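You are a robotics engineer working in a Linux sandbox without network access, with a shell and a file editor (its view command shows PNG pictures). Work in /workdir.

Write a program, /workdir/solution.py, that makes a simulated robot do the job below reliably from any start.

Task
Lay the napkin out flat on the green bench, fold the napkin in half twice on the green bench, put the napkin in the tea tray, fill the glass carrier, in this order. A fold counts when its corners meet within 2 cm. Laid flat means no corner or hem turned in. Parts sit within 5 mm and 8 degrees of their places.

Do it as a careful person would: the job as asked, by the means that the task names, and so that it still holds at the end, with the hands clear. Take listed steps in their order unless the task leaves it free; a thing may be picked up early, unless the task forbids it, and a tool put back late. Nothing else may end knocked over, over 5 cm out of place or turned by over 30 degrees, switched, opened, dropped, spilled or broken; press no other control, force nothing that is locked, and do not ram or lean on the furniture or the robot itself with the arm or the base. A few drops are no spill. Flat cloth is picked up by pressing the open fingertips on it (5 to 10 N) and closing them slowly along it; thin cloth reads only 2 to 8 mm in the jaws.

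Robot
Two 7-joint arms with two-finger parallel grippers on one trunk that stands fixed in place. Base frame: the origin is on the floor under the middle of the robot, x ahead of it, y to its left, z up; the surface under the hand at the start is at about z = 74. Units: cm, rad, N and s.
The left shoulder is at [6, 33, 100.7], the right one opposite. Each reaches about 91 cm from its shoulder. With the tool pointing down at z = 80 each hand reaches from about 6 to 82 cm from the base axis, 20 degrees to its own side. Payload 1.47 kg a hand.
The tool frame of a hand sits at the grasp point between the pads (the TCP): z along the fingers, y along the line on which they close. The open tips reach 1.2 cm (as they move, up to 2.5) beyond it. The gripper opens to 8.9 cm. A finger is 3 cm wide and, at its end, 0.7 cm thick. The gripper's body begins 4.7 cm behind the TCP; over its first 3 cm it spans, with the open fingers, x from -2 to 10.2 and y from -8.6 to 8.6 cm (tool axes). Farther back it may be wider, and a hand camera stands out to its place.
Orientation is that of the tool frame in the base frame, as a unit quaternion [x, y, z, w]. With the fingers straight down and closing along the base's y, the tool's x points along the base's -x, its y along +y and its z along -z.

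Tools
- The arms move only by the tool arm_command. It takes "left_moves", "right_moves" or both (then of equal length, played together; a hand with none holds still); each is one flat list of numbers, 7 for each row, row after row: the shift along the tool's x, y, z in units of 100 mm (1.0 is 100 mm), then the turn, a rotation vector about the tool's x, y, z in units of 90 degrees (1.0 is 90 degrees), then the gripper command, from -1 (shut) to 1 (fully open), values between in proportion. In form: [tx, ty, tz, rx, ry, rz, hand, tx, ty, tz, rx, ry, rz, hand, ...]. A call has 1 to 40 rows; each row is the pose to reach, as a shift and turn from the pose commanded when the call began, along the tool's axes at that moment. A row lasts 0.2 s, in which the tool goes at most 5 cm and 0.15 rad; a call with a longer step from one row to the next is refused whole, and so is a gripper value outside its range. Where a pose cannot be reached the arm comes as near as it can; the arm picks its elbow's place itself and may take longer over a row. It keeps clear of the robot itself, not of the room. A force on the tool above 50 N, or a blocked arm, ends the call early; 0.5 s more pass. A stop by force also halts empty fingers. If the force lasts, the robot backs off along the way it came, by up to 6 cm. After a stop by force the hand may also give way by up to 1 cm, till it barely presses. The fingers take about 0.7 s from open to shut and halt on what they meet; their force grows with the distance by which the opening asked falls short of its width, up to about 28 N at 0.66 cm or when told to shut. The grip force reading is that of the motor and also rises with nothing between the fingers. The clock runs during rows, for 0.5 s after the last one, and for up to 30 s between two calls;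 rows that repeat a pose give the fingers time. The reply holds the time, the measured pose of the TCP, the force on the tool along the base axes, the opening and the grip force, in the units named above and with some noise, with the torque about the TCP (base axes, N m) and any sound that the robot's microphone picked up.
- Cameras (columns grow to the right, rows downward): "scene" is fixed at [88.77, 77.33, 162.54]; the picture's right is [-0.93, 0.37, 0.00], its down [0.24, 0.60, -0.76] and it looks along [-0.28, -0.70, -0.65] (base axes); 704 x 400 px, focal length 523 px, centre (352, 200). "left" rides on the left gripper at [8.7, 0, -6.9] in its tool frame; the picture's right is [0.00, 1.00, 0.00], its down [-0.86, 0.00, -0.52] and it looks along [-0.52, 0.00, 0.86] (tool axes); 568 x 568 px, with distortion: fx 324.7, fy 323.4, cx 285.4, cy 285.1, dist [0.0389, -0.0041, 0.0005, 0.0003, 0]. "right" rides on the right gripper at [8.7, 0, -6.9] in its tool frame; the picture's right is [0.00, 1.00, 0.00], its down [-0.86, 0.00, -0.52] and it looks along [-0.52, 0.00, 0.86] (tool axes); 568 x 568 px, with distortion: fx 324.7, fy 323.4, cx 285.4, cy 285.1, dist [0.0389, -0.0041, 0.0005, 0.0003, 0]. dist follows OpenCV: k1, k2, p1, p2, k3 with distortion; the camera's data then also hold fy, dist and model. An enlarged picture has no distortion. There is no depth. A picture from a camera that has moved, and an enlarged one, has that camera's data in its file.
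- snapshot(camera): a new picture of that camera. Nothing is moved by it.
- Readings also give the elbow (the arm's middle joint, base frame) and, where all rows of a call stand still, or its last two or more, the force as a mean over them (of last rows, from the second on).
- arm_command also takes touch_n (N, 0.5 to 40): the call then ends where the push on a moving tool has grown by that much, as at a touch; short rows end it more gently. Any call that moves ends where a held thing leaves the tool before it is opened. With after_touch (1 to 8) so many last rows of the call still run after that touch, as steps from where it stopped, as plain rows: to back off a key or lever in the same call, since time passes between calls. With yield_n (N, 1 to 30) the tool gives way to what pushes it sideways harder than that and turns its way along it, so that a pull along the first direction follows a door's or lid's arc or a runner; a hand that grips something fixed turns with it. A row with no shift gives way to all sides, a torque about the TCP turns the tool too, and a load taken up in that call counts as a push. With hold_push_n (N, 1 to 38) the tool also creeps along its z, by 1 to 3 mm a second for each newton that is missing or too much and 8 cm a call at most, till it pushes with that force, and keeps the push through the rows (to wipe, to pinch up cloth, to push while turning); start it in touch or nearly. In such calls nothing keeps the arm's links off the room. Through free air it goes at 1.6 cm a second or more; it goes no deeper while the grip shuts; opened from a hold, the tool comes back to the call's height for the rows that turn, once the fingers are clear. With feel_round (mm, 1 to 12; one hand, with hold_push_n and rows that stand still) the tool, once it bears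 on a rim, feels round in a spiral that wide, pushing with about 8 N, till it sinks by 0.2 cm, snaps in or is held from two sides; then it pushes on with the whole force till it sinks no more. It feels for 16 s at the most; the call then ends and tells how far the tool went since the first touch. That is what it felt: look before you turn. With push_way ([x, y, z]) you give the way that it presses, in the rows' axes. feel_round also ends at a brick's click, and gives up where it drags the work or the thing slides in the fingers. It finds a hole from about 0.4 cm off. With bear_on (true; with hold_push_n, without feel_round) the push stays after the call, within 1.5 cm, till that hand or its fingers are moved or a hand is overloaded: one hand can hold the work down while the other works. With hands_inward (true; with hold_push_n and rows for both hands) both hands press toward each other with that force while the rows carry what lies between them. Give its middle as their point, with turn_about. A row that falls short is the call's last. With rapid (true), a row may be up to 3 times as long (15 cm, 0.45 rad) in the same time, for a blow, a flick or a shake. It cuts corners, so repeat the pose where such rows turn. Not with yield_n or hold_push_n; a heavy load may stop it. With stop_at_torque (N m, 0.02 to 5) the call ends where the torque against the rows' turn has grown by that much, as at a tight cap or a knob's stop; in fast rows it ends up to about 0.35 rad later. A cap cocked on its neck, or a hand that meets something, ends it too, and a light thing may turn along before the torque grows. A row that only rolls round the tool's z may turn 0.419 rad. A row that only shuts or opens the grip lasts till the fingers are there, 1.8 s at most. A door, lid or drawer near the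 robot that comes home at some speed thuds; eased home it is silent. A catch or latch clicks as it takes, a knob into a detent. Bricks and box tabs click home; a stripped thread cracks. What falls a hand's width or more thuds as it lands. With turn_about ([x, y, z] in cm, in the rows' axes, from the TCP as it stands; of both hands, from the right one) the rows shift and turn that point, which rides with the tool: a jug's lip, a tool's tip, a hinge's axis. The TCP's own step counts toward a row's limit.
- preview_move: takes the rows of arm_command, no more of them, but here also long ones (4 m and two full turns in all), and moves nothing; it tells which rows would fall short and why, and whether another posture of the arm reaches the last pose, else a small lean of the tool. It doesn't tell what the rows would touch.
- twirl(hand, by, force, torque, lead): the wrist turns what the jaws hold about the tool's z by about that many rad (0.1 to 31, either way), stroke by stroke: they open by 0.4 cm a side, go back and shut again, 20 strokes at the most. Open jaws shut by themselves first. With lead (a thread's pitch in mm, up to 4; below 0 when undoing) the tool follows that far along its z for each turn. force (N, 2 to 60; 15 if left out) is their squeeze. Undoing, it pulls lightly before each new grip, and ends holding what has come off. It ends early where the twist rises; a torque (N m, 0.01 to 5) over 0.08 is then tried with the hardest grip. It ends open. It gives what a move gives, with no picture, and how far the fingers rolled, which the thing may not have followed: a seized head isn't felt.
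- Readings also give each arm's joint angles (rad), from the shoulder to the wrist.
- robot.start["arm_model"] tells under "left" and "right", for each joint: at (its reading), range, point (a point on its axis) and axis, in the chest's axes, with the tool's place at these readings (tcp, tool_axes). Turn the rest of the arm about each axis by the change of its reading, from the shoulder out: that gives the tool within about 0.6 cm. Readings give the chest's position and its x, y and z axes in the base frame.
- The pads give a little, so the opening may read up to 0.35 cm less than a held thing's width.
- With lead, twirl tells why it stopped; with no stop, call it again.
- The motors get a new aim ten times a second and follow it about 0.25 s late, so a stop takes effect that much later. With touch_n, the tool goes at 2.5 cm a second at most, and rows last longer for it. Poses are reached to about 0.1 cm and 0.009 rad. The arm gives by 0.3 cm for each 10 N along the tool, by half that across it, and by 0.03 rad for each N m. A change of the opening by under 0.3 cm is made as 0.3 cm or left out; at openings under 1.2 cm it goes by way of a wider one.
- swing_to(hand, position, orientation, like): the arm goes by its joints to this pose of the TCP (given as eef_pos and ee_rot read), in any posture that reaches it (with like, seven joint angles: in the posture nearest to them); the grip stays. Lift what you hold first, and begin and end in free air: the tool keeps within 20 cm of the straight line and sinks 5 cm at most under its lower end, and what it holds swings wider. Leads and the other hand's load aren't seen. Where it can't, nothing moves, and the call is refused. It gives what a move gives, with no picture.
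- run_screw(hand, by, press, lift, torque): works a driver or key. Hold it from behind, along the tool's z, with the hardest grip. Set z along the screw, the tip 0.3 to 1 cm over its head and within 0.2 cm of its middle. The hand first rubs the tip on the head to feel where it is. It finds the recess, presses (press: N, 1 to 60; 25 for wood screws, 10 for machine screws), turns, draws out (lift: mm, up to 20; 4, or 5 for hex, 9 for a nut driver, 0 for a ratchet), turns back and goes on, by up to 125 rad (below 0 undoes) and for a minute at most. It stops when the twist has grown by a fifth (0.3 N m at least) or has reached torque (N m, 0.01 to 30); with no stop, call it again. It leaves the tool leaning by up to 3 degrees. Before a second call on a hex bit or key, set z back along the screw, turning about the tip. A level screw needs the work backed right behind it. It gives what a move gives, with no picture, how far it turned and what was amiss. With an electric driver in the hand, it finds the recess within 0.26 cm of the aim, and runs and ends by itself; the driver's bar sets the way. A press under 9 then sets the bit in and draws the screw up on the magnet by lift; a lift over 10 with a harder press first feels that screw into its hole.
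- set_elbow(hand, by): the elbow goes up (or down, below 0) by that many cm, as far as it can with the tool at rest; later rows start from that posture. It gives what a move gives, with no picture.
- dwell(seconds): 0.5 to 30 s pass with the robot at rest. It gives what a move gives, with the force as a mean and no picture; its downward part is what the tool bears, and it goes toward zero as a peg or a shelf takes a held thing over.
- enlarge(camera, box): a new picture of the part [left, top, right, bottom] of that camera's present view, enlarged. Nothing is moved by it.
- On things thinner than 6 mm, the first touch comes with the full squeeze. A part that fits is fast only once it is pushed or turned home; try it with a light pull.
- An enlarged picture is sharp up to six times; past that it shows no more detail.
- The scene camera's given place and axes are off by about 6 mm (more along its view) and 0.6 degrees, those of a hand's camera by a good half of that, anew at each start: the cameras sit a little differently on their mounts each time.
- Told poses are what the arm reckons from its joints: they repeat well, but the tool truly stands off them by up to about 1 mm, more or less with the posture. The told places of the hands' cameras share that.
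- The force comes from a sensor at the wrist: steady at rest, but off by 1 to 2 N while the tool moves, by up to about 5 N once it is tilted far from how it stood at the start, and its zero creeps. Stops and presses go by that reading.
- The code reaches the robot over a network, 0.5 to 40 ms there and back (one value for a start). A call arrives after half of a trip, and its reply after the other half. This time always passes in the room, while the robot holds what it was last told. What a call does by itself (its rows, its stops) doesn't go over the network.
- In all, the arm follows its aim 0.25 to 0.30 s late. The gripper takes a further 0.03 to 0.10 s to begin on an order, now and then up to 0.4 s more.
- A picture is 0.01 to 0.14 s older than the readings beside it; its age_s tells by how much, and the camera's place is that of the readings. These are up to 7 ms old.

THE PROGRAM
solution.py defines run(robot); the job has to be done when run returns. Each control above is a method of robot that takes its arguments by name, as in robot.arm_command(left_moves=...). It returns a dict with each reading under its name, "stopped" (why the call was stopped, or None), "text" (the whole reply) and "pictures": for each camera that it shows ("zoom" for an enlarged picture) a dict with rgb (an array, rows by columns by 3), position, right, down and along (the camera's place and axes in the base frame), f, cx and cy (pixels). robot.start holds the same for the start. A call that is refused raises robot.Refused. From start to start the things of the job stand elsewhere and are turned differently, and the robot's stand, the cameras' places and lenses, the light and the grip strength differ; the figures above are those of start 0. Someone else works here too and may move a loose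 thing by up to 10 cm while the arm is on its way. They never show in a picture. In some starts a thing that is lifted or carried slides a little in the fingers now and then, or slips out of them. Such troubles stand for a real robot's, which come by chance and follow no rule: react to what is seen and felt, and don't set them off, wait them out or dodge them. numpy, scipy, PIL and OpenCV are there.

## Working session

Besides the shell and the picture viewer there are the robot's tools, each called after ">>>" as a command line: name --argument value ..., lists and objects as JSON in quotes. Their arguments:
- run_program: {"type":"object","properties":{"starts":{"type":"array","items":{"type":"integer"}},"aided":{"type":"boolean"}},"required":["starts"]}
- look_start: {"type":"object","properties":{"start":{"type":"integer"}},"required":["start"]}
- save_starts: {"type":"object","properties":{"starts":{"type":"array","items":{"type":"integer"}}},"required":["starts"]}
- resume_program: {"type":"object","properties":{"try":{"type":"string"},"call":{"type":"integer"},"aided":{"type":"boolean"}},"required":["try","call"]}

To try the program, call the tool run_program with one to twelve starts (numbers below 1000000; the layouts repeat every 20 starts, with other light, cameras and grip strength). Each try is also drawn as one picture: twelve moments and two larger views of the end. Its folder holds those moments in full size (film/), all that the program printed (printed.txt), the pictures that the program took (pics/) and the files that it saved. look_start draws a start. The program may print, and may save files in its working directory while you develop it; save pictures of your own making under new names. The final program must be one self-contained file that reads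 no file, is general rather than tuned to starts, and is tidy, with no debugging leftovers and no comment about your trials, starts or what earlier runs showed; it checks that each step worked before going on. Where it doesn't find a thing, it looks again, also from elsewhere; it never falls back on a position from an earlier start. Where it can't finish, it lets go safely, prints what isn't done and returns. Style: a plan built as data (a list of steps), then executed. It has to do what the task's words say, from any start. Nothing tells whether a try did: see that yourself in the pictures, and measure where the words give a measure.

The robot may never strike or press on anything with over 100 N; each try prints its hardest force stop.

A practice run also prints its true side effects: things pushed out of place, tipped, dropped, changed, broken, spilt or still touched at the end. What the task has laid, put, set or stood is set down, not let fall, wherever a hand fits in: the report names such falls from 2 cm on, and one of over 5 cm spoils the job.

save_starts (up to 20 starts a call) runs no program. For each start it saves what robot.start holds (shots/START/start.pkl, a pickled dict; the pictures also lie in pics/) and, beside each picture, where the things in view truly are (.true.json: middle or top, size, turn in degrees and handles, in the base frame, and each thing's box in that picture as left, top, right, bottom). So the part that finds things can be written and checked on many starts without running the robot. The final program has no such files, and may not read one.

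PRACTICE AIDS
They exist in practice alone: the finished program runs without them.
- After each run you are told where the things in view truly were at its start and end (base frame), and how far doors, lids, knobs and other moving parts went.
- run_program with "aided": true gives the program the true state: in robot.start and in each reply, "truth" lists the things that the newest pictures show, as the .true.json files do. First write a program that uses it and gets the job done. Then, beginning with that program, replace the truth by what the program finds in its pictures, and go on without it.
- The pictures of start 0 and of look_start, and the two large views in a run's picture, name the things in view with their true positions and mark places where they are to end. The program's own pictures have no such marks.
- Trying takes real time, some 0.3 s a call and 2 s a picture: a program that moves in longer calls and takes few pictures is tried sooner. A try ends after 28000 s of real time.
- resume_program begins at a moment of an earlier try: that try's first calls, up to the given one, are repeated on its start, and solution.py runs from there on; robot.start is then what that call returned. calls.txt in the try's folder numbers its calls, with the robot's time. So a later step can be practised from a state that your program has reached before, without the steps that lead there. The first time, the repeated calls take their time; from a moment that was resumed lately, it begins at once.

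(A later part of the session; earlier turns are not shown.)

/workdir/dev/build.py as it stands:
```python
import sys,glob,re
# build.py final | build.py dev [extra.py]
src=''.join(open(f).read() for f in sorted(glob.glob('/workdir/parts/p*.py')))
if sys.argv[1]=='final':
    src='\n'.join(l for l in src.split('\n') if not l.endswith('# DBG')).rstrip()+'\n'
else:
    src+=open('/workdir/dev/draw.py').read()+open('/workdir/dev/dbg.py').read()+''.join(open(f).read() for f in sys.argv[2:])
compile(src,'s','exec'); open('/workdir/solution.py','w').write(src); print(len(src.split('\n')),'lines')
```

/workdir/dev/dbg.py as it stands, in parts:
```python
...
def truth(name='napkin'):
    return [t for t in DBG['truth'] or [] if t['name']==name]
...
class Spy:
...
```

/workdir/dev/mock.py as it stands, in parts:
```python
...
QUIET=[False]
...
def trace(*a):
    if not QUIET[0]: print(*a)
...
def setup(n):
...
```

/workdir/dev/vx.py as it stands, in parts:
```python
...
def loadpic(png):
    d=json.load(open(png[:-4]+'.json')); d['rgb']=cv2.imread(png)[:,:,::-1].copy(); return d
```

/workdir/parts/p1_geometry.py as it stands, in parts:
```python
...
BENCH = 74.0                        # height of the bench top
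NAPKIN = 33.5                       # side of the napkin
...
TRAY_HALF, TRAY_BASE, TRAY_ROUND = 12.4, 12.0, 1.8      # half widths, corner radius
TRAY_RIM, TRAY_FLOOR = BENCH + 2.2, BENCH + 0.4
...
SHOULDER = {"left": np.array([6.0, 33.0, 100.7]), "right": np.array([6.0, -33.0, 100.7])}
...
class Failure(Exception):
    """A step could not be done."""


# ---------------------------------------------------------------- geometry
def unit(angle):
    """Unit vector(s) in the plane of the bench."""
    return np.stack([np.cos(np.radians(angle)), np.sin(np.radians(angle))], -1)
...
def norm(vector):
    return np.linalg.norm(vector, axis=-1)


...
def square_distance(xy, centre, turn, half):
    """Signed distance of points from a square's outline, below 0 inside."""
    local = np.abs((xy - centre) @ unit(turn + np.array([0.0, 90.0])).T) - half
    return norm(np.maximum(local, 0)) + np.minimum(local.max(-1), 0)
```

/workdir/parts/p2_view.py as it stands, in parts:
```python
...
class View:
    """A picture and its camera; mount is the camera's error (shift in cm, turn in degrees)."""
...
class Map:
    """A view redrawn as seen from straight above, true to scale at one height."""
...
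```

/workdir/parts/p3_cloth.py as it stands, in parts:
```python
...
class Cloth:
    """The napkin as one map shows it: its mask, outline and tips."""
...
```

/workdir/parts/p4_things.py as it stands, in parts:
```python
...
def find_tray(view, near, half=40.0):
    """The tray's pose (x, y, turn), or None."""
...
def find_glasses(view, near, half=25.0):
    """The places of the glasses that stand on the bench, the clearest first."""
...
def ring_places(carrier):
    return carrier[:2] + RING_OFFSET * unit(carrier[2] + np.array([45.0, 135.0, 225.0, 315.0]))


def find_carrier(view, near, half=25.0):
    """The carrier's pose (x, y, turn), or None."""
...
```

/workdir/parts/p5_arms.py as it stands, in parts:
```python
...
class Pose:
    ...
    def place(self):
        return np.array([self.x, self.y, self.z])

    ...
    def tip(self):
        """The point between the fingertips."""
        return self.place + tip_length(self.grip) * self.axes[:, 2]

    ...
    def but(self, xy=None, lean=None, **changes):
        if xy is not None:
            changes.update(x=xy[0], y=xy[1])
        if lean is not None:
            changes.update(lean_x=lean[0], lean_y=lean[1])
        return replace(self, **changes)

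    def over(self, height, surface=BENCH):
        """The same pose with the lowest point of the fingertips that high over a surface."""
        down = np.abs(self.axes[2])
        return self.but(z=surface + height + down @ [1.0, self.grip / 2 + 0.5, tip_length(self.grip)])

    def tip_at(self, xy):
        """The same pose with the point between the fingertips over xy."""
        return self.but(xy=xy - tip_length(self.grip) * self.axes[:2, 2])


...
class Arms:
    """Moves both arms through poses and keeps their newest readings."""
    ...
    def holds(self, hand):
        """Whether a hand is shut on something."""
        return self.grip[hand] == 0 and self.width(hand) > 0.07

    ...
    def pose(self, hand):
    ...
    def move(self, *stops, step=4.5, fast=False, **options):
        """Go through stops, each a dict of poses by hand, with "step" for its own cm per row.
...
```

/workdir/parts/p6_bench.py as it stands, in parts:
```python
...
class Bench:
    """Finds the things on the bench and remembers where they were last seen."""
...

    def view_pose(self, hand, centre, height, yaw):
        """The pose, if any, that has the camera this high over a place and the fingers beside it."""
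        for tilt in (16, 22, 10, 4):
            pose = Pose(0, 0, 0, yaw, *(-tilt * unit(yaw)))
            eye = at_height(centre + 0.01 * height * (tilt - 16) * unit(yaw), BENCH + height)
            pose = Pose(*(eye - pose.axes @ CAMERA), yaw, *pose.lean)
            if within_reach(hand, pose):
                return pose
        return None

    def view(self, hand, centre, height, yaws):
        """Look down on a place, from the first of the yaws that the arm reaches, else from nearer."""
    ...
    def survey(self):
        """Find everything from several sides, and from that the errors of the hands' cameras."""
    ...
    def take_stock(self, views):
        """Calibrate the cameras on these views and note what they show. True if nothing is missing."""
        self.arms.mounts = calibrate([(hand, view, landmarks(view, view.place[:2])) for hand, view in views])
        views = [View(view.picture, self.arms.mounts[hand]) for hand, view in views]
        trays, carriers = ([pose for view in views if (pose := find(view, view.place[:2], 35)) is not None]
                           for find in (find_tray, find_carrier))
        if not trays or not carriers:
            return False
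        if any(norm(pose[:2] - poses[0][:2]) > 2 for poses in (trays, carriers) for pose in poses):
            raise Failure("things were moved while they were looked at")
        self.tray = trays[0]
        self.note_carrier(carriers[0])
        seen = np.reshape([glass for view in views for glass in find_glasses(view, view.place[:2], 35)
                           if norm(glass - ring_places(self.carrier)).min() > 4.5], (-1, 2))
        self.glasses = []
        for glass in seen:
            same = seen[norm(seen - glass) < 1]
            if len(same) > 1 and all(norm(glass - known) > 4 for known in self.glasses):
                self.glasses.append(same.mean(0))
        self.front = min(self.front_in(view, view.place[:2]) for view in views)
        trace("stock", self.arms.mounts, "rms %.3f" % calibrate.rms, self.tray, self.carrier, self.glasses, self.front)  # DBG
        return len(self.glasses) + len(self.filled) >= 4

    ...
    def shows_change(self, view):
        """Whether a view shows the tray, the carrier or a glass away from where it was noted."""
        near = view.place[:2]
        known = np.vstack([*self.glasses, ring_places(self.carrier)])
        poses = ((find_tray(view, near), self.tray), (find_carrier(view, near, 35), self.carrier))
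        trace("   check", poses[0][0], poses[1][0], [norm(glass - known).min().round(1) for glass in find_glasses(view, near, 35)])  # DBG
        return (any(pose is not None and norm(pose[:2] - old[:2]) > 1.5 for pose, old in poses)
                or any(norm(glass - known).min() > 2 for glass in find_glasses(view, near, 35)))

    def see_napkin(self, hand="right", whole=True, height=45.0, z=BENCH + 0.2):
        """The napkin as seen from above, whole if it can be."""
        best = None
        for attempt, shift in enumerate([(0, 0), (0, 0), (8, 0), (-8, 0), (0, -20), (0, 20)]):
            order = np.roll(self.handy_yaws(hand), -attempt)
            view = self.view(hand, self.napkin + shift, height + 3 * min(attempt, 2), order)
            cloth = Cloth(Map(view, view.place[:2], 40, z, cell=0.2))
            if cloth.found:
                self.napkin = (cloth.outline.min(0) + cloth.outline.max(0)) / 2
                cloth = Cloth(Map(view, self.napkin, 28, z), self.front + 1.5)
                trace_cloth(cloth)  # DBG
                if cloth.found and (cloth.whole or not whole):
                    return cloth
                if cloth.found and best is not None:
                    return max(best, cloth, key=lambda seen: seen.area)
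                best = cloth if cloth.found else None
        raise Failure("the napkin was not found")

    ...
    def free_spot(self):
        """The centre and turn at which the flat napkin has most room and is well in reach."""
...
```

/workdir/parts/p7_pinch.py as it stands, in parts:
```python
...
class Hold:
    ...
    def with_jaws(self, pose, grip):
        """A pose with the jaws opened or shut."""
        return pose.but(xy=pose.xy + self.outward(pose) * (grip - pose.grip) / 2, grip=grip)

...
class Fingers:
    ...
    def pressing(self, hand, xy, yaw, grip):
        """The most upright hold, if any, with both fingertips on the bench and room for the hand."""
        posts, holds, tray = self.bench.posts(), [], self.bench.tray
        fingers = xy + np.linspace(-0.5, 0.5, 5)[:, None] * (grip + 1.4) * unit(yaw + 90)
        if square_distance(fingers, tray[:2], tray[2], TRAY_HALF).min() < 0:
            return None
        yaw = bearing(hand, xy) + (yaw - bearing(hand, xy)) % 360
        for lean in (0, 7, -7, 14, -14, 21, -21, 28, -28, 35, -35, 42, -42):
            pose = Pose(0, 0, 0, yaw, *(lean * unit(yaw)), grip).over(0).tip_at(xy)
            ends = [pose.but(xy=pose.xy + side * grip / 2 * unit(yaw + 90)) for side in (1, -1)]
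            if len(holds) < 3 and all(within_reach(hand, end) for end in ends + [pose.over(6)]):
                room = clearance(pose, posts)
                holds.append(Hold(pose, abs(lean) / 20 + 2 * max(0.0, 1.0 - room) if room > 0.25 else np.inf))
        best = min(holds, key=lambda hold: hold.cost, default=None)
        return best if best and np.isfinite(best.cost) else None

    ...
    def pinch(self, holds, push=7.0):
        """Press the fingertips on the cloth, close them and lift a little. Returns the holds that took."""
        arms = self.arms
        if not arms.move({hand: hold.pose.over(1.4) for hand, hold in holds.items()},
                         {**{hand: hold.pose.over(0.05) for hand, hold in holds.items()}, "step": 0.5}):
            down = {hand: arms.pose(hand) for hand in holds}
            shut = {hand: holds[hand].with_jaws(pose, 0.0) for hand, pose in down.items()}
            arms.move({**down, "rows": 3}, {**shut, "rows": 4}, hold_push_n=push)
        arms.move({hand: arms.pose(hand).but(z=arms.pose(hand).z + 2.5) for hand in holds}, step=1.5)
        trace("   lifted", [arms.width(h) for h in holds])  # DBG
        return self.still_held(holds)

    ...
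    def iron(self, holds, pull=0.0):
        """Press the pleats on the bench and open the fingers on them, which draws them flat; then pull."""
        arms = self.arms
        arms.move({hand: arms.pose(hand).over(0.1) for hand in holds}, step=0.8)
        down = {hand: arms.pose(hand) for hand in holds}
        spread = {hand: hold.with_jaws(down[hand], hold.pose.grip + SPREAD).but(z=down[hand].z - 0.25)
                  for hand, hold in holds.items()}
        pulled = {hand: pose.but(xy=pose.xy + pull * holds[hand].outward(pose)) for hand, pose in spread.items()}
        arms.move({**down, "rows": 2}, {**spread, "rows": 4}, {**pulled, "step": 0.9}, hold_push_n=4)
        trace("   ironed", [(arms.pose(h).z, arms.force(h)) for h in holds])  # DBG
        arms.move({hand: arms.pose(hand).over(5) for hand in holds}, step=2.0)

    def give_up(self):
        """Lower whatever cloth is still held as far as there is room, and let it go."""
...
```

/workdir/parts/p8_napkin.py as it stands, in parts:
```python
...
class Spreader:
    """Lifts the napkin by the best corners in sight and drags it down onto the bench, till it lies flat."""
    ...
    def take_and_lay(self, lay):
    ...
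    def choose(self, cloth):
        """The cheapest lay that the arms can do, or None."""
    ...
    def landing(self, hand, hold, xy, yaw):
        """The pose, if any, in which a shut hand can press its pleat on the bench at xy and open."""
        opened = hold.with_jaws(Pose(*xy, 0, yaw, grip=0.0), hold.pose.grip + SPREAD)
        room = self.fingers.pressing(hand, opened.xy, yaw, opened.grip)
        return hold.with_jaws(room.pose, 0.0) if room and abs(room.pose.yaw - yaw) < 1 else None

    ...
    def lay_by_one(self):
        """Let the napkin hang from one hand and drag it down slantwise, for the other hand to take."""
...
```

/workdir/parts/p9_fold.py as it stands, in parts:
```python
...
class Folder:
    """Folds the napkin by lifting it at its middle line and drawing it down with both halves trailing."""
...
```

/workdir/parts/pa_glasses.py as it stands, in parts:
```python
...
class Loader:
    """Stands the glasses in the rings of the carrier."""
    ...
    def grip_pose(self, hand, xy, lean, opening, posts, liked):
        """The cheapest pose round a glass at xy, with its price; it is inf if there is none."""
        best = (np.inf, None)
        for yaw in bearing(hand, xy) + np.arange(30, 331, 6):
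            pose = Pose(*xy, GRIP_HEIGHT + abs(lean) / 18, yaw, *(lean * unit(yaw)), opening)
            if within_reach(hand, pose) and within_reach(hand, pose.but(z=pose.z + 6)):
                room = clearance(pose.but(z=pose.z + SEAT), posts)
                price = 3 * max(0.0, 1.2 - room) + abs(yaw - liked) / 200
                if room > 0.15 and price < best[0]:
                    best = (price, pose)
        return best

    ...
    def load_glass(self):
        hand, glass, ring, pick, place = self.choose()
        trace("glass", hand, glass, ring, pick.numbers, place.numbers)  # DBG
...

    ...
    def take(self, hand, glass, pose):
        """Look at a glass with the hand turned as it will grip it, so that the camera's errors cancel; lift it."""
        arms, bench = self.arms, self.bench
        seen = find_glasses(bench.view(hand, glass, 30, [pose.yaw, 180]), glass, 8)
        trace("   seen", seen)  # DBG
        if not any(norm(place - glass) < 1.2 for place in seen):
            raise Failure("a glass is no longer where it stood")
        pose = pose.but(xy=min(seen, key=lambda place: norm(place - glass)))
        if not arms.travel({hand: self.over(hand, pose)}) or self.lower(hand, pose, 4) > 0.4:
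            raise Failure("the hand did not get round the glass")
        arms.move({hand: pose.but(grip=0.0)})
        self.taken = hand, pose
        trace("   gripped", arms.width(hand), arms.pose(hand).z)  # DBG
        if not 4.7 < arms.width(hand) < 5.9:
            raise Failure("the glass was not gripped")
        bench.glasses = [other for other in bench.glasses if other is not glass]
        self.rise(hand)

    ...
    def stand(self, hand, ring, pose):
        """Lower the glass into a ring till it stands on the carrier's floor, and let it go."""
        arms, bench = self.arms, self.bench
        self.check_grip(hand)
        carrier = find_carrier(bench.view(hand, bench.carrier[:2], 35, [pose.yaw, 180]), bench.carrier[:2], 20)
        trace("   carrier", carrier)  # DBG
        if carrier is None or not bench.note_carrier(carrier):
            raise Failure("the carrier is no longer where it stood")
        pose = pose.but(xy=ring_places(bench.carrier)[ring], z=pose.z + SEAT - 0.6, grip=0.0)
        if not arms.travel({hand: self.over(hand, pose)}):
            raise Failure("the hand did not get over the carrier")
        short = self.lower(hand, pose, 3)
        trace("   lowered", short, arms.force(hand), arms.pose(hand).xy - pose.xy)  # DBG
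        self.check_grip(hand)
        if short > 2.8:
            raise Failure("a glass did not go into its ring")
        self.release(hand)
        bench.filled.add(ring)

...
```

```bash
cd /workdir && cat > dev/ed.py <<'E'
def sub(f,a,b):
    f='/workdir/'+f; s=open(f).read(); assert s.count(a)==1,(f,s.count(a),a); open(f,'w').write(s.replace(a,b))
def cut(f,a,b,new):
    f='/workdir/'+f; s=open(f).read(); assert s.count(a)==1,(f,s.count(a),a); i=s.index(a); j=s.index(b,i) if b else len(s); open(f,'w').write(s[:i]+new+s[j:])
E
python3 - <<'E'
exec(open('/workdir/dev/ed.py').read())
sub('parts/p1_geometry.py','''    """A step could not be done."""
''','''    """A step could not be done."""


class Moved(Failure):
    """Something is no longer where it was last seen."""
''')
f='parts/p5_arms.py'
sub(f,'''    def over(self, height, surface=BENCH):''','''    def raised(self, height):
        return self.but(z=self.z + height)

    def over(self, height, surface=BENCH):''')
f='parts/p6_bench.py'
sub(f,'raise Failure("things were moved while','raise Moved("things were moved while')
sub(f,'''            cloth = Cloth(Map(view, view.place[:2], 40, z, cell=0.2))
''','''            if self.shows_change(view):
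                raise Moved("something on the bench has been moved")
            cloth = Cloth(Map(view, view.place[:2], 40, z, cell=0.2))
''')
cut(f,'        near = view.place[:2]\n        known','    def see_napkin','''        near, known = view.place[:2], np.vstack([*self.glasses, ring_places(self.carrier)])
        shifts = [norm(glass - known).min() for glass in find_glasses(view, near, 35)]
        shifts += [norm(pose[:2] - old[:2]) for pose, old in ((find_tray(view, near), self.tray),
                   (find_carrier(view, near, 35), self.carrier)) if pose is not None]
        if max(shifts, default=0) > 0.8: trace("   check", np.array(shifts))  # DBG
        return max(shifts, default=0.0) > 1.5

''')
f='parts/p7_pinch.py'
sub(f,'''with both fingertips on the bench and room''','''with both fingertips on the bench or in the tray and room''')
sub(f,'''        if square_distance(fingers, tray[:2], tray[2], TRAY_HALF).min() < 0:
            return None
''','''        outside = square_distance(fingers, tray[:2], tray[2], TRAY_HALF)
        if outside.min() < 0 and outside.max() > -1:
            return None
        surface = BENCH if outside.min() >= 0 else TRAY_FLOOR
''')
sub(f,'''grip).over(0).tip_at(xy)''','''grip).over(0, surface).tip_at(xy)''')
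sub(f,'''        if not arms.move({hand: hold.pose.over(1.4) for hand, hold in holds.items()},
                         {**{hand: hold.pose.over(0.05) for hand''','''        if not arms.move({hand: hold.pose.raised(1.4) for hand, hold in holds.items()},
                         {**{hand: hold.pose.raised(0.05) for hand''')
sub(f,'''arms.pose(hand).but(z=arms.pose(hand).z + 2.5)''','''arms.pose(hand).raised(2.5)''')
sub(f,'''        arms.move({hand: arms.pose(hand).over(0.1) for hand in holds}, step=0.8)''','''        arms.move({hand: arms.pose(hand).over(0.1, self.bench.surface(arms.pose(hand).tip[:2])) for hand in holds},
                  step=0.8)''')
sub(f,'''        surface = BENCH if outside.min() >= 0 else TRAY_FLOOR
''','')
sub(f,'.over(0, surface).tip_at(xy)','.over(0, self.bench.surface(xy)).tip_at(xy)')
sub('parts/p6_bench.py','''    def view_pose(''','''    def surface(self, xy):
        """The height of what lies under a place."""
        return TRAY_FLOOR if square_distance(xy, self.tray[:2], self.tray[2], TRAY_HALF) < 0 else BENCH

    def view_pose(''')
sub('parts/p8_napkin.py','''return hold.with_jaws(room.pose, 0.0) if room and abs(room.pose.yaw - yaw) < 1 else None''','''fits = room and abs(room.pose.yaw - yaw) < 1 and self.bench.surface(xy) == BENCH
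        return hold.with_jaws(room.pose, 0.0) if fits else None''')
f='parts/pa_glasses.py'
sub(f,'''abs(yaw - liked) / 200''','''abs(yaw - liked) / 200 + norm(xy - SHOULDER[hand][:2]) / 50''')
sub(f,'Failure("a glass is no longer','Moved("a glass is no longer')
sub(f,'Failure("the carrier is no longer','Moved("the carrier is no longer')
E
cat > dev/x7.py <<'E'
import os
EXP=dict(stray=1.1,tries=24,until=400,flings=2,high=17.5,open1=4.8,open2=8.2)
def run(robot):
    v=int(os.getcwd().split('start')[-1]); robot=Spy(robot)
    arms=Arms(robot); bench=Bench(arms); S=Spreader(arms,bench); F=Folder(arms,bench); loader=Loader(arms,bench); known=False
    plan=[S.lay_flat,F.fold_once,F.fold_again,F.put_in_tray]; i=0; fails=0
    while fails<8 and not (i==0 and DBG['t']>EXP['until']):
        try:
            if not known: bench.survey(); known=True
            plan[i](); trace('DONE',plan[i].__name__); i=(i+1)%4
            if i==0 and DBG['t']>EXP['until']-130: break
        except Failure as e:
            trace('FAIL',plan[i].__name__,e); fails+=1; S.fingers.give_up()
            if isinstance(e,Moved): known=False
            else: i=0
    for k in range(7 if v%3==0 else 0):
        try:
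            if not known: bench.survey(); known=True
            if len(bench.filled)==4: break
            loader.load_glass()
        except Failure as e:
            trace('FAIL',e); loader.give_up(); known=False
    if v%3==0: bench.view('left',bench.carrier[:2],30,[180])
E
cat > dev/t3.py <<'E'
exec(open('/workdir/dev/mock.py').read())
def dump_state(s,c): pass
def trace_truth(*a): pass
k=0
for run,n in (('021',9),('021',6),('020',7),('021',11),('020',2)):
  for f in sorted(glob.glob(f'/workdir/runs/{run}_start{n}/pics/*right.png'))[1:]:
    p=loadpic(f)
    if p['position'][2]<115: continue
    r,arms,b=setup(n); r.pic=p; s=Spreader(arms,b); s.centre,s.turn=b.free_spot(); k+=1
    c=Cloth(Map(View(p),s.centre,28,BENCH+.2)); t=_time.time()
    if not c.found: continue
    print('==',run,n,f[-14:],s.centre,s.turn,'area %.2f'%(c.area/NAPKIN**2),b.shows_change(View(p))); t=_time.time(); ch=s.choose(c); t1=_time.time()-t
    QUIET[0]=True
    if ch: s.take_and_lay(ch)
    QUIET[0]=False; print('   %.1f s  %.1f s sim %.0f'%(t1,_time.time()-t,r.t),list(s.held))
    if s.held: s.choose(c); QUIET[0]=True; s.lay_by_one(); QUIET[0]=False
E
python3 dev/build.py dev dev/x7.py && timeout 500 python3 dev/t3.py 2>&1 | sed 's/np.float..//g; s/array//g' | cut -c1-220 | tail -120
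```

```text
1683 lines
== 021 9 /002_right.png [ 48.75 -24.15] 0.0 area 0.18 False
holds 30.67421494636279 None any {'right': (([ 32.33, -29.91]), (0.92), (0, 1), ([65.,  0.,  0.]), 155)} None
   0.1 s  0.3 s sim 15 ['right']
holds 32.278439145311374 0.0 any {'left': (([ 51.25, -22.  ]), 0.0, (0, 0), ([54., -4., -6.]), 324), 'right': (([ 29.52, -35.16]), (0.92), (0, 1), ([74.,  0.,  0.]), 164)} {'left': 113.24780036989921, 'right': 132.666959
== 021 9 /016_right.png [ 48.75 -24.15] 0.0 area 0.53 False
holds 42.71065722891821 None any {'right': (([ 31.78, -12.67]), 0.0, (0, 0), ([176.,  -0.,   0.]), 86)} None
   1.4 s  1.5 s sim 14 ['right']
holds 31.719516238356057 180.0 any {'left': (([48.55, -8.  ]), 0.0, (0, 0), ([143.,  -6.,   4.]), 53), 'right': (([ 29.86, -37.09]), 0.0, (0, 0), ([274.,   0.,   0.]), 184)} {'left': 175.73661221962345, 'right': 306.3306
   check [2.82]
== 021 9 /033_right.png [ 48.75 -24.15] 0.0 area 0.51 True
holds 26.961555486380103 0.0 any {'left': (([ 38.96, -11.07]), (0.44), (0, 1), ([74.,  0.,  0.]), 164), 'right': (([ 65.76, -30.  ]), (0.92), (1, 1), ([237.,  -0.,  -0.]), 327)} {'left': 19.052425553855073, 'right': 182.
   1.5 s  1.7 s sim 19 ['right']
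holds 26.103300524120066 0.0 any {'left': (([ 42.95, -13.76]), 0.0, (0, 0), ([231.,  -0.,  -0.]), 141), 'right': (([ 65.79, -42.83]), (0.92), (1, 1), ([182.,   0.,   0.]), 272)} {'left': 193.24128370375868, 'right': 144.
   check [2.74]
== 021 9 /051_right.png [ 48.75 -24.15] 0.0 area 0.81 True
holds 11.657151938604132 0.0 hem {'left': (([52.55, -6.52]), (0.54), (1, 0), ([66.,  3.,  6.]), 156), 'right': (([ 57.26, -39.28]), (0.64), (0, 1), ([172.,  -0.,   0.]), 262)} {'left': -2.842170943040401e-14, 'right': 18
   0.6 s  0.9 s sim 21 []
   check [1.61 0.5  3.12]
== 021 9 /069_right.png [ 48.75 -24.15] 0.0 area 0.70 True
holds 9.164629328978274 180.0 hem {'left': (([ 32.67, -14.19]), (0.92), (0, 0), ([184.,  -0.,  -0.]), 94), 'right': (([ 38.3 , -37.17]), (0.92), (1, 0), ([87.,  0.,  0.]), 177)} {'left': 180.0, 'right': 74.98675805059051
   0.6 s  0.9 s sim 21 []
   check [1.7  0.53 3.09 0.87]
== 021 9 /076_right.png [ 48.75 -24.15] 0.0 area 0.71 True
holds 8.94353757186349 180.0 hem {'left': (([ 32.65, -14.17]), (0.93), (0, 0), ([184.,  -0.,  -0.]), 94), 'right': (([ 38.29, -37.08]), (0.92), (1, 0), ([87.,  0.,  0.]), 177)} {'left': 180.0, 'right': 76.47451345662898}
   0.4 s  0.7 s sim 21 []
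   check [2.07 2.09 2.44 0.2  0.16 0.07]
== 021 9 /096_right.png [ 48.75 -24.15] 0.0 area 0.97 True
holds 1.3400923103095737 180.0 hem {'left': (([30.97, -8.56]), (0.91), (0, 0), ([182.,  -0.,  -0.]), 92), 'right': (([ 31.62, -40.72]), (0.94), (1, 0), ([179.,  -0.,   0.]), 269)} {'left': 180.0, 'right': 179.99999999999
   0.4 s  0.8 s sim 21 []
   check [2.1  2.24 0.89 0.81 0.93]
== 021 6 /003_right.png [ 50.05 -29.55] 0.0 area 0.18 True
holds 30.499753341244983 None any {'right': (([ 42.99, -35.05]), (0.94), (0, 1), ([64.,  0.,  0.]), 154)} None
   0.1 s  0.2 s sim 12 ['right']
holds 29.996386569844127 180.0 any {'left': (([ 52.1 , -22.41]), (0.39), (0, 0), ([121.,   7., -12.]), 31), 'right': (([ 30.82, -40.59]), (0.94), (0, 1), ([74., -0.,  0.]), 164)} {'left': 170.083838645044, 'right': 123.6
== 021 6 /040_right.png [ 50.05 -29.55] 0.0 area 1.01 False
holds 4.182357052030182 180.0 hem {'left': (([ 64.14, -16.58]), (0.95), (1, 0), ([ 89.,  -0., -28.]), 359), 'right': (([ 31.22, -13.33]), (0.93), (1, 1), ([82.,  0.,  0.]), 172)} {'left': 180.0, 'right': 180.0}
   2.0 s  2.5 s sim 20 []
== 021 6 /060_right.png [ 50.05 -29.55] 0.0 area 0.99 False
holds 0.9070859738468315 180.0 hem {'left': (([ 31.65, -12.93]), (0.93), (1, 0), ([184.,  -0.,  -0.]), 94), 'right': (([ 31.82, -46.02]), (0.93), (1, 1), ([175.,  -0.,   0.]), 265)} {'left': 180.00000000000003, 'right': 
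   1.0 s  1.5 s sim 21 []
== 020 7 /010_right.png [ 48.75 -27.7 ] 0.0 area 0.20 False
holds 30.811974127801648 None any {'right': (([ 31.76, -35.38]), (0.9), (0, 1), ([150.,  -0.,   0.]), 240)} None
   0.1 s  0.2 s sim 13 ['right']
holds 28.417879857442227 180.0 any {'left': (([ 40.27, -19.23]), (0.53), (0, 1), ([232.,  -0.,  -0.]), 142), 'right': (([ 31.9 , -43.35]), (0.9), (0, 1), ([160.,   0.,  -0.]), 250)} {'left': 251.57303221709316, 'right': 
== 020 7 /015_right.png [ 48.75 -27.7 ] 0.0 area 0.18 False
holds 30.78693026456098 None any {'right': (([ 32.81, -34.8 ]), (0.91), (0, 1), ([65.,  0.,  0.]), 155)} None
   0.1 s  0.2 s sim 12 ['right']
== 020 7 /020_right.png [ 48.75 -27.7 ] 0.0 area 0.18 False
holds 30.68833714790411 None any {'right': (([ 32.73, -34.8 ]), (0.92), (0, 1), ([65.,  0.,  0.]), 155)} None
   0.1 s  0.2 s sim 12 ['right']
== 020 7 /082_right.png [ 48.75 -27.7 ] 0.0 area 0.69 False
holds 7.8863734335448665 0.0 hem {'left': (([ 63.81, -13.56]), (0.86), (1, 0), ([191.,  34.,   7.]), 101), 'right': (([ 67.58, -39.76]), (0.92), (0, 0), ([183.,  -0.,  -0.]), 273)} {'left': 179.99999999999997, 'right': 1
      (gap) 0.935353381684678 [([ 61.92, -19.55,  76.59, 190.98,  34.36,   6.67,   4.5 ]), ([ 65.67, -34.39,  76.45, 183.14,   0.  ,   0.  ,   4.5 ])]
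      (out of model reach) left [ 63.43 -14.8   77.32 180.    14.    -0.     0.  ]
      (out of model reach) left [ 63.43 -14.8   76.82 180.    14.    -0.     0.  ]
   0.2 s  0.5 s sim 20 []
   check [3.22 3.25 0.72 0.69]
== 020 7 /104_right.png [ 48.75 -27.7 ] 0.0 area 0.75 True
holds 12.243661145923804 0.0 hem {'left': (([ 62.91, -15.54]), (0.48), (0, 1), ([185.,  35.,   3.]), 95), 'right': (([ 67.25, -39.73]), (0.9), (0, 0), ([195.,  -0.,  -0.]), 285)} {'left': 180.0, 'right': 179.999999999999
      (gap) 0.3217125706744049 [([ 60.35, -21.32,  76.59, 184.77,  34.88,   2.91,   4.5 ]), ([ 64.31, -34.84,  76.45, 195.47,   0.  ,   0.  ,   4.5 ])]
      (out of model reach) left [ 63.43 -14.8   77.32 180.    14.    -0.     0.  ]
      (out of model reach) left [ 63.43 -14.8   76.82 180.    14.     0.     0.  ]
   0.4 s  0.7 s sim 20 []
== 021 11 /003_right.png [ 50.05 -16.95] 0.0 area 0.18 False
holds 30.67546501405482 None any {'right': (([ 42.54, -25.07]), (0.92), (0, 1), ([63.,  0.,  0.]), 153)} None
   0.1 s  0.2 s sim 15 ['right']
holds 28.552826629253044 0.0 any {'left': (([ 59.76, -24.75]), (0.39), (0, 1), ([ 96.,   2., -21.]), 6), 'right': (([ 30.82, -27.86]), (0.92), (0, 1), ([73., -0.,  0.]), 163)} {'left': 180.35261927592444, 'right': 156.75
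== 021 11 /016_right.png [ 50.05 -16.95] 0.0 area 0.35 False
holds 28.183541569496594 0.0 any {'left': (([37.6 , -5.56]), 0.0, (0, 0), ([202.,  -0.,  -0.]), 112), 'right': (([ 72.04, -15.36]), (0.89), (1, 1), ([143.,  -0.,   0.]), 53)} {'left': 128.36365928965213, 'right': 68.9968
   3.8 s  4.1 s sim 21 ['right']
holds 26.296589104416647 180.0 any {'left': (([37.6 , -5.56]), 0.0, (0, 0), ([163.,  -0.,   0.]), 73), 'right': (([ 69.21, -35.66]), (0.89), (1, 1), ([69., -0.,  0.]), -21)} {'left': 116.50979282312835, 'right': 45.96080
== 021 11 /024_right.png [ 50.05 -16.95] 0.0 area 0.36 False
holds 27.458687787076386 0.0 any {'left': (([ 34.85, -11.73]), (0.75), (0, 0), ([103.,  -0.,   0.]), 193), 'right': (([ 71.72, -15.01]), (0.92), (1, 1), ([142.,  -0.,   0.]), 52)} {'left': 17.912723788779658, 'right': 57
   2.0 s  2.7 s sim 21 ['right']
holds 26.60507155638003 0.0 any {'left': (([49.15, -4.16]), (0.59), (0, 1), ([61.,  0.,  0.]), 151), 'right': (([ 68.48, -40.88]), (0.92), (1, 1), ([57., -0.,  0.]), -33)} {'left': 33.09154322456848, 'right': 45.96080971
== 021 11 /043_right.png [ 50.05 -16.95] 0.0 area 0.44 False
holds 25.8899753724667 180.0 any {'left': (([ 63.27, -10.06]), 0.0, (0, 0), ([82.,  0.,  0.]), 352), 'right': (([ 33.81, -15.96]), (0.94), (0, 1), ([119.,  -0.,   0.]), 209)} {'left': 160.58206451953004, 'right': 197.433
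   2.3 s  3.0 s sim 21 ['right']
holds 25.454044450554733 0.0 any {'left': (([ 63.27, -10.06]), 0.0, (0, 0), ([82.,  0.,  0.]), 352), 'right': (([ 34.71, -33.51]), (0.94), (0, 1), ([197.,  -0.,   0.]), 287)} {'left': 132.51701871801862, 'right': 248.038
   check [3.   3.32 0.43 0.55 0.66 0.42]
== 020 2 /016_right.png [ 48.75 -13.35] 6.0 area 0.17 True
holds 30.493200537075875 None any {'right': (([ 37.74, -20.52]), (0.93), (0, 1), ([66.,  0.,  0.]), 156)} None
   0.1 s  0.2 s sim 15 ['right']
holds 30.022305071230765 6.0 any {'left': (([ 56.09, -17.84]), 0.0, (0, 0), ([131.,  -0.,   0.]), 41), 'right': (([ 30.78, -26.33]), (0.93), (0, 1), ([80., -0., -0.]), 170)} {'left': 208.05578705027992, 'right': 157.5116
   check [3.73 0.76 0.85 3.92 0.72]
== 020 2 /020_right.png [ 48.75 -13.35] 6.0 area 0.18 True
holds 30.59027873974131 None any {'right': (([ 37.84, -20.63]), (0.94), (0, 1), ([65.,  0.,  0.]), 155)} None
   0.1 s  0.2 s sim 15 ['right']
holds 29.957918691944357 6.0 any {'left': (([ 55.94, -12.24]), 0.0, (0, 0), ([181.,  -0.,  -0.]), 91), 'right': (([ 30.78, -26.31]), (0.94), (0, 1), ([80., -0., -0.]), 170)} {'left': 247.40439023330032, 'right': 146.6394
== 020 2 /053_right.png [ 48.75 -13.35] 6.0 area 0.37 False
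holds 24.965911834433037 6.0 any {'left': (([63.83,  3.4 ]), (0.91), (0, 0), ([176.,  -0.,   0.]), 86), 'right': (([ 67.33, -25.69]), (0.56), (0, 1), ([189.,  -0.,  -0.]), 279)} {'left': 174.97932813095545, 'right': 187.
   0.3 s  0.5 s sim 20 ['left']
holds 23.523431342465 6.0 any {'left': (([64.55,  5.91]), (0.91), (0, 0), ([175.,  -7.,   1.]), 85), 'right': (([ 67.33, -25.69]), (0.56), (0, 1), ([189.,  -0.,  -0.]), 279)} {'left': 175.94568375086646, 'right': 189.788
== 020 2 /072_right.png [ 48.75 -13.35] 6.0 area 0.27 False
holds 44.47594395490247 None any {'right': (([ 61.35, -27.02]), 0.0, (0, 0), ([191.,  -0.,  -0.]), 281)} None
   0.2 s  0.3 s sim 14 ['right']
holds 29.676905117380915 186.0 any {'left': (([48.32,  4.52]), 0.0, (0, 0), ([101.,  -1.,   7.]), 191), 'right': (([ 30.85, -26.81]), 0.0, (0, 0), ([85., -0.,  0.]), 175)} {'left': 136.17334870797404, 'right': 120.042674
== 020 2 /089_right.png [ 48.75 -13.35] 6.0 area 0.26 False
holds 44.192992147843235 None any {'right': (([ 60.89, -28.48]), (0.56), (1, 0), ([179.,  -0.,   0.]), 269)} None
   0.1 s  0.2 s sim 14 ['right']
holds 29.530186502208103 186.0 any {'left': (([55.24,  1.69]), (0.32), (1, 1), ([109.,  -0.,   0.]), 19), 'right': (([ 31. , -27.4]), (0.56), (1, 0), ([91., -0., -0.]), 181)} {'left': 155.03341497231602, 'right': 136.871
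== 020 2 /106_right.png [ 48.75 -13.35] 6.0 area 0.25 False
holds 44.60796893841127 None any {'right': (([ 59.45, -29.34]), (0.52), (1, 1), ([60.,  0.,  0.]), 330)} None
   0.1 s  0.3 s sim 15 ['right']
holds 31.520231200295022 186.0 any {'left': (([53.81,  2.04]), 0.0, (0, 0), ([109.,  -0.,   0.]), 19), 'right': (([ 40.68, -29.59]), (0.52), (1, 1), ([63., -0.,  0.]), 333)} {'left': 137.14174880819073, 'right': 92.01785
== 020 2 /123_right.png [ 48.75 -13.35] 6.0 area 0.26 False
holds 44.54784772474664 None any {'right': (([ 62.74, -28.03]), (0.46), (0, 0), ([193.,  -0.,  -0.]), 283)} None
   0.3 s  0.4 s sim 14 ['right']
holds 30.762753876777797 186.0 any {'left': (([56.47, -1.9 ]), 0.0, (0, 0), ([199.,  -0.,  -0.]), 109), 'right': (([ 30.99, -27.37]), (0.46), (0, 0), ([91.,  0., -0.]), 181)} {'left': 250.22727490323743, 'right': 141.724
```

```bash
cd /workdir && python3 - <<'E'
exec(open('/workdir/dev/ed.py').read())
sub('parts/p6_bench.py','''        shifts = [norm(glass - known).min() for glass in find_glasses(view, near, 35)]
''','''        # Seen aslant, the foot of a glass can pass for its mouth.
        shifts = [norm(glass - known).min() - 0.2 * norm(glass - near) for glass in find_glasses(view, near, 35)]
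''')
sub('parts/p6_bench.py','trace("   check", np.array(shifts))','trace("   check", np.array(shifts), find_tray(view, near), self.tray, [t.get("centre") for t in truth("tea tray")])')
E
python3 dev/build.py dev dev/x7.py
```

```text
1684 lines
```

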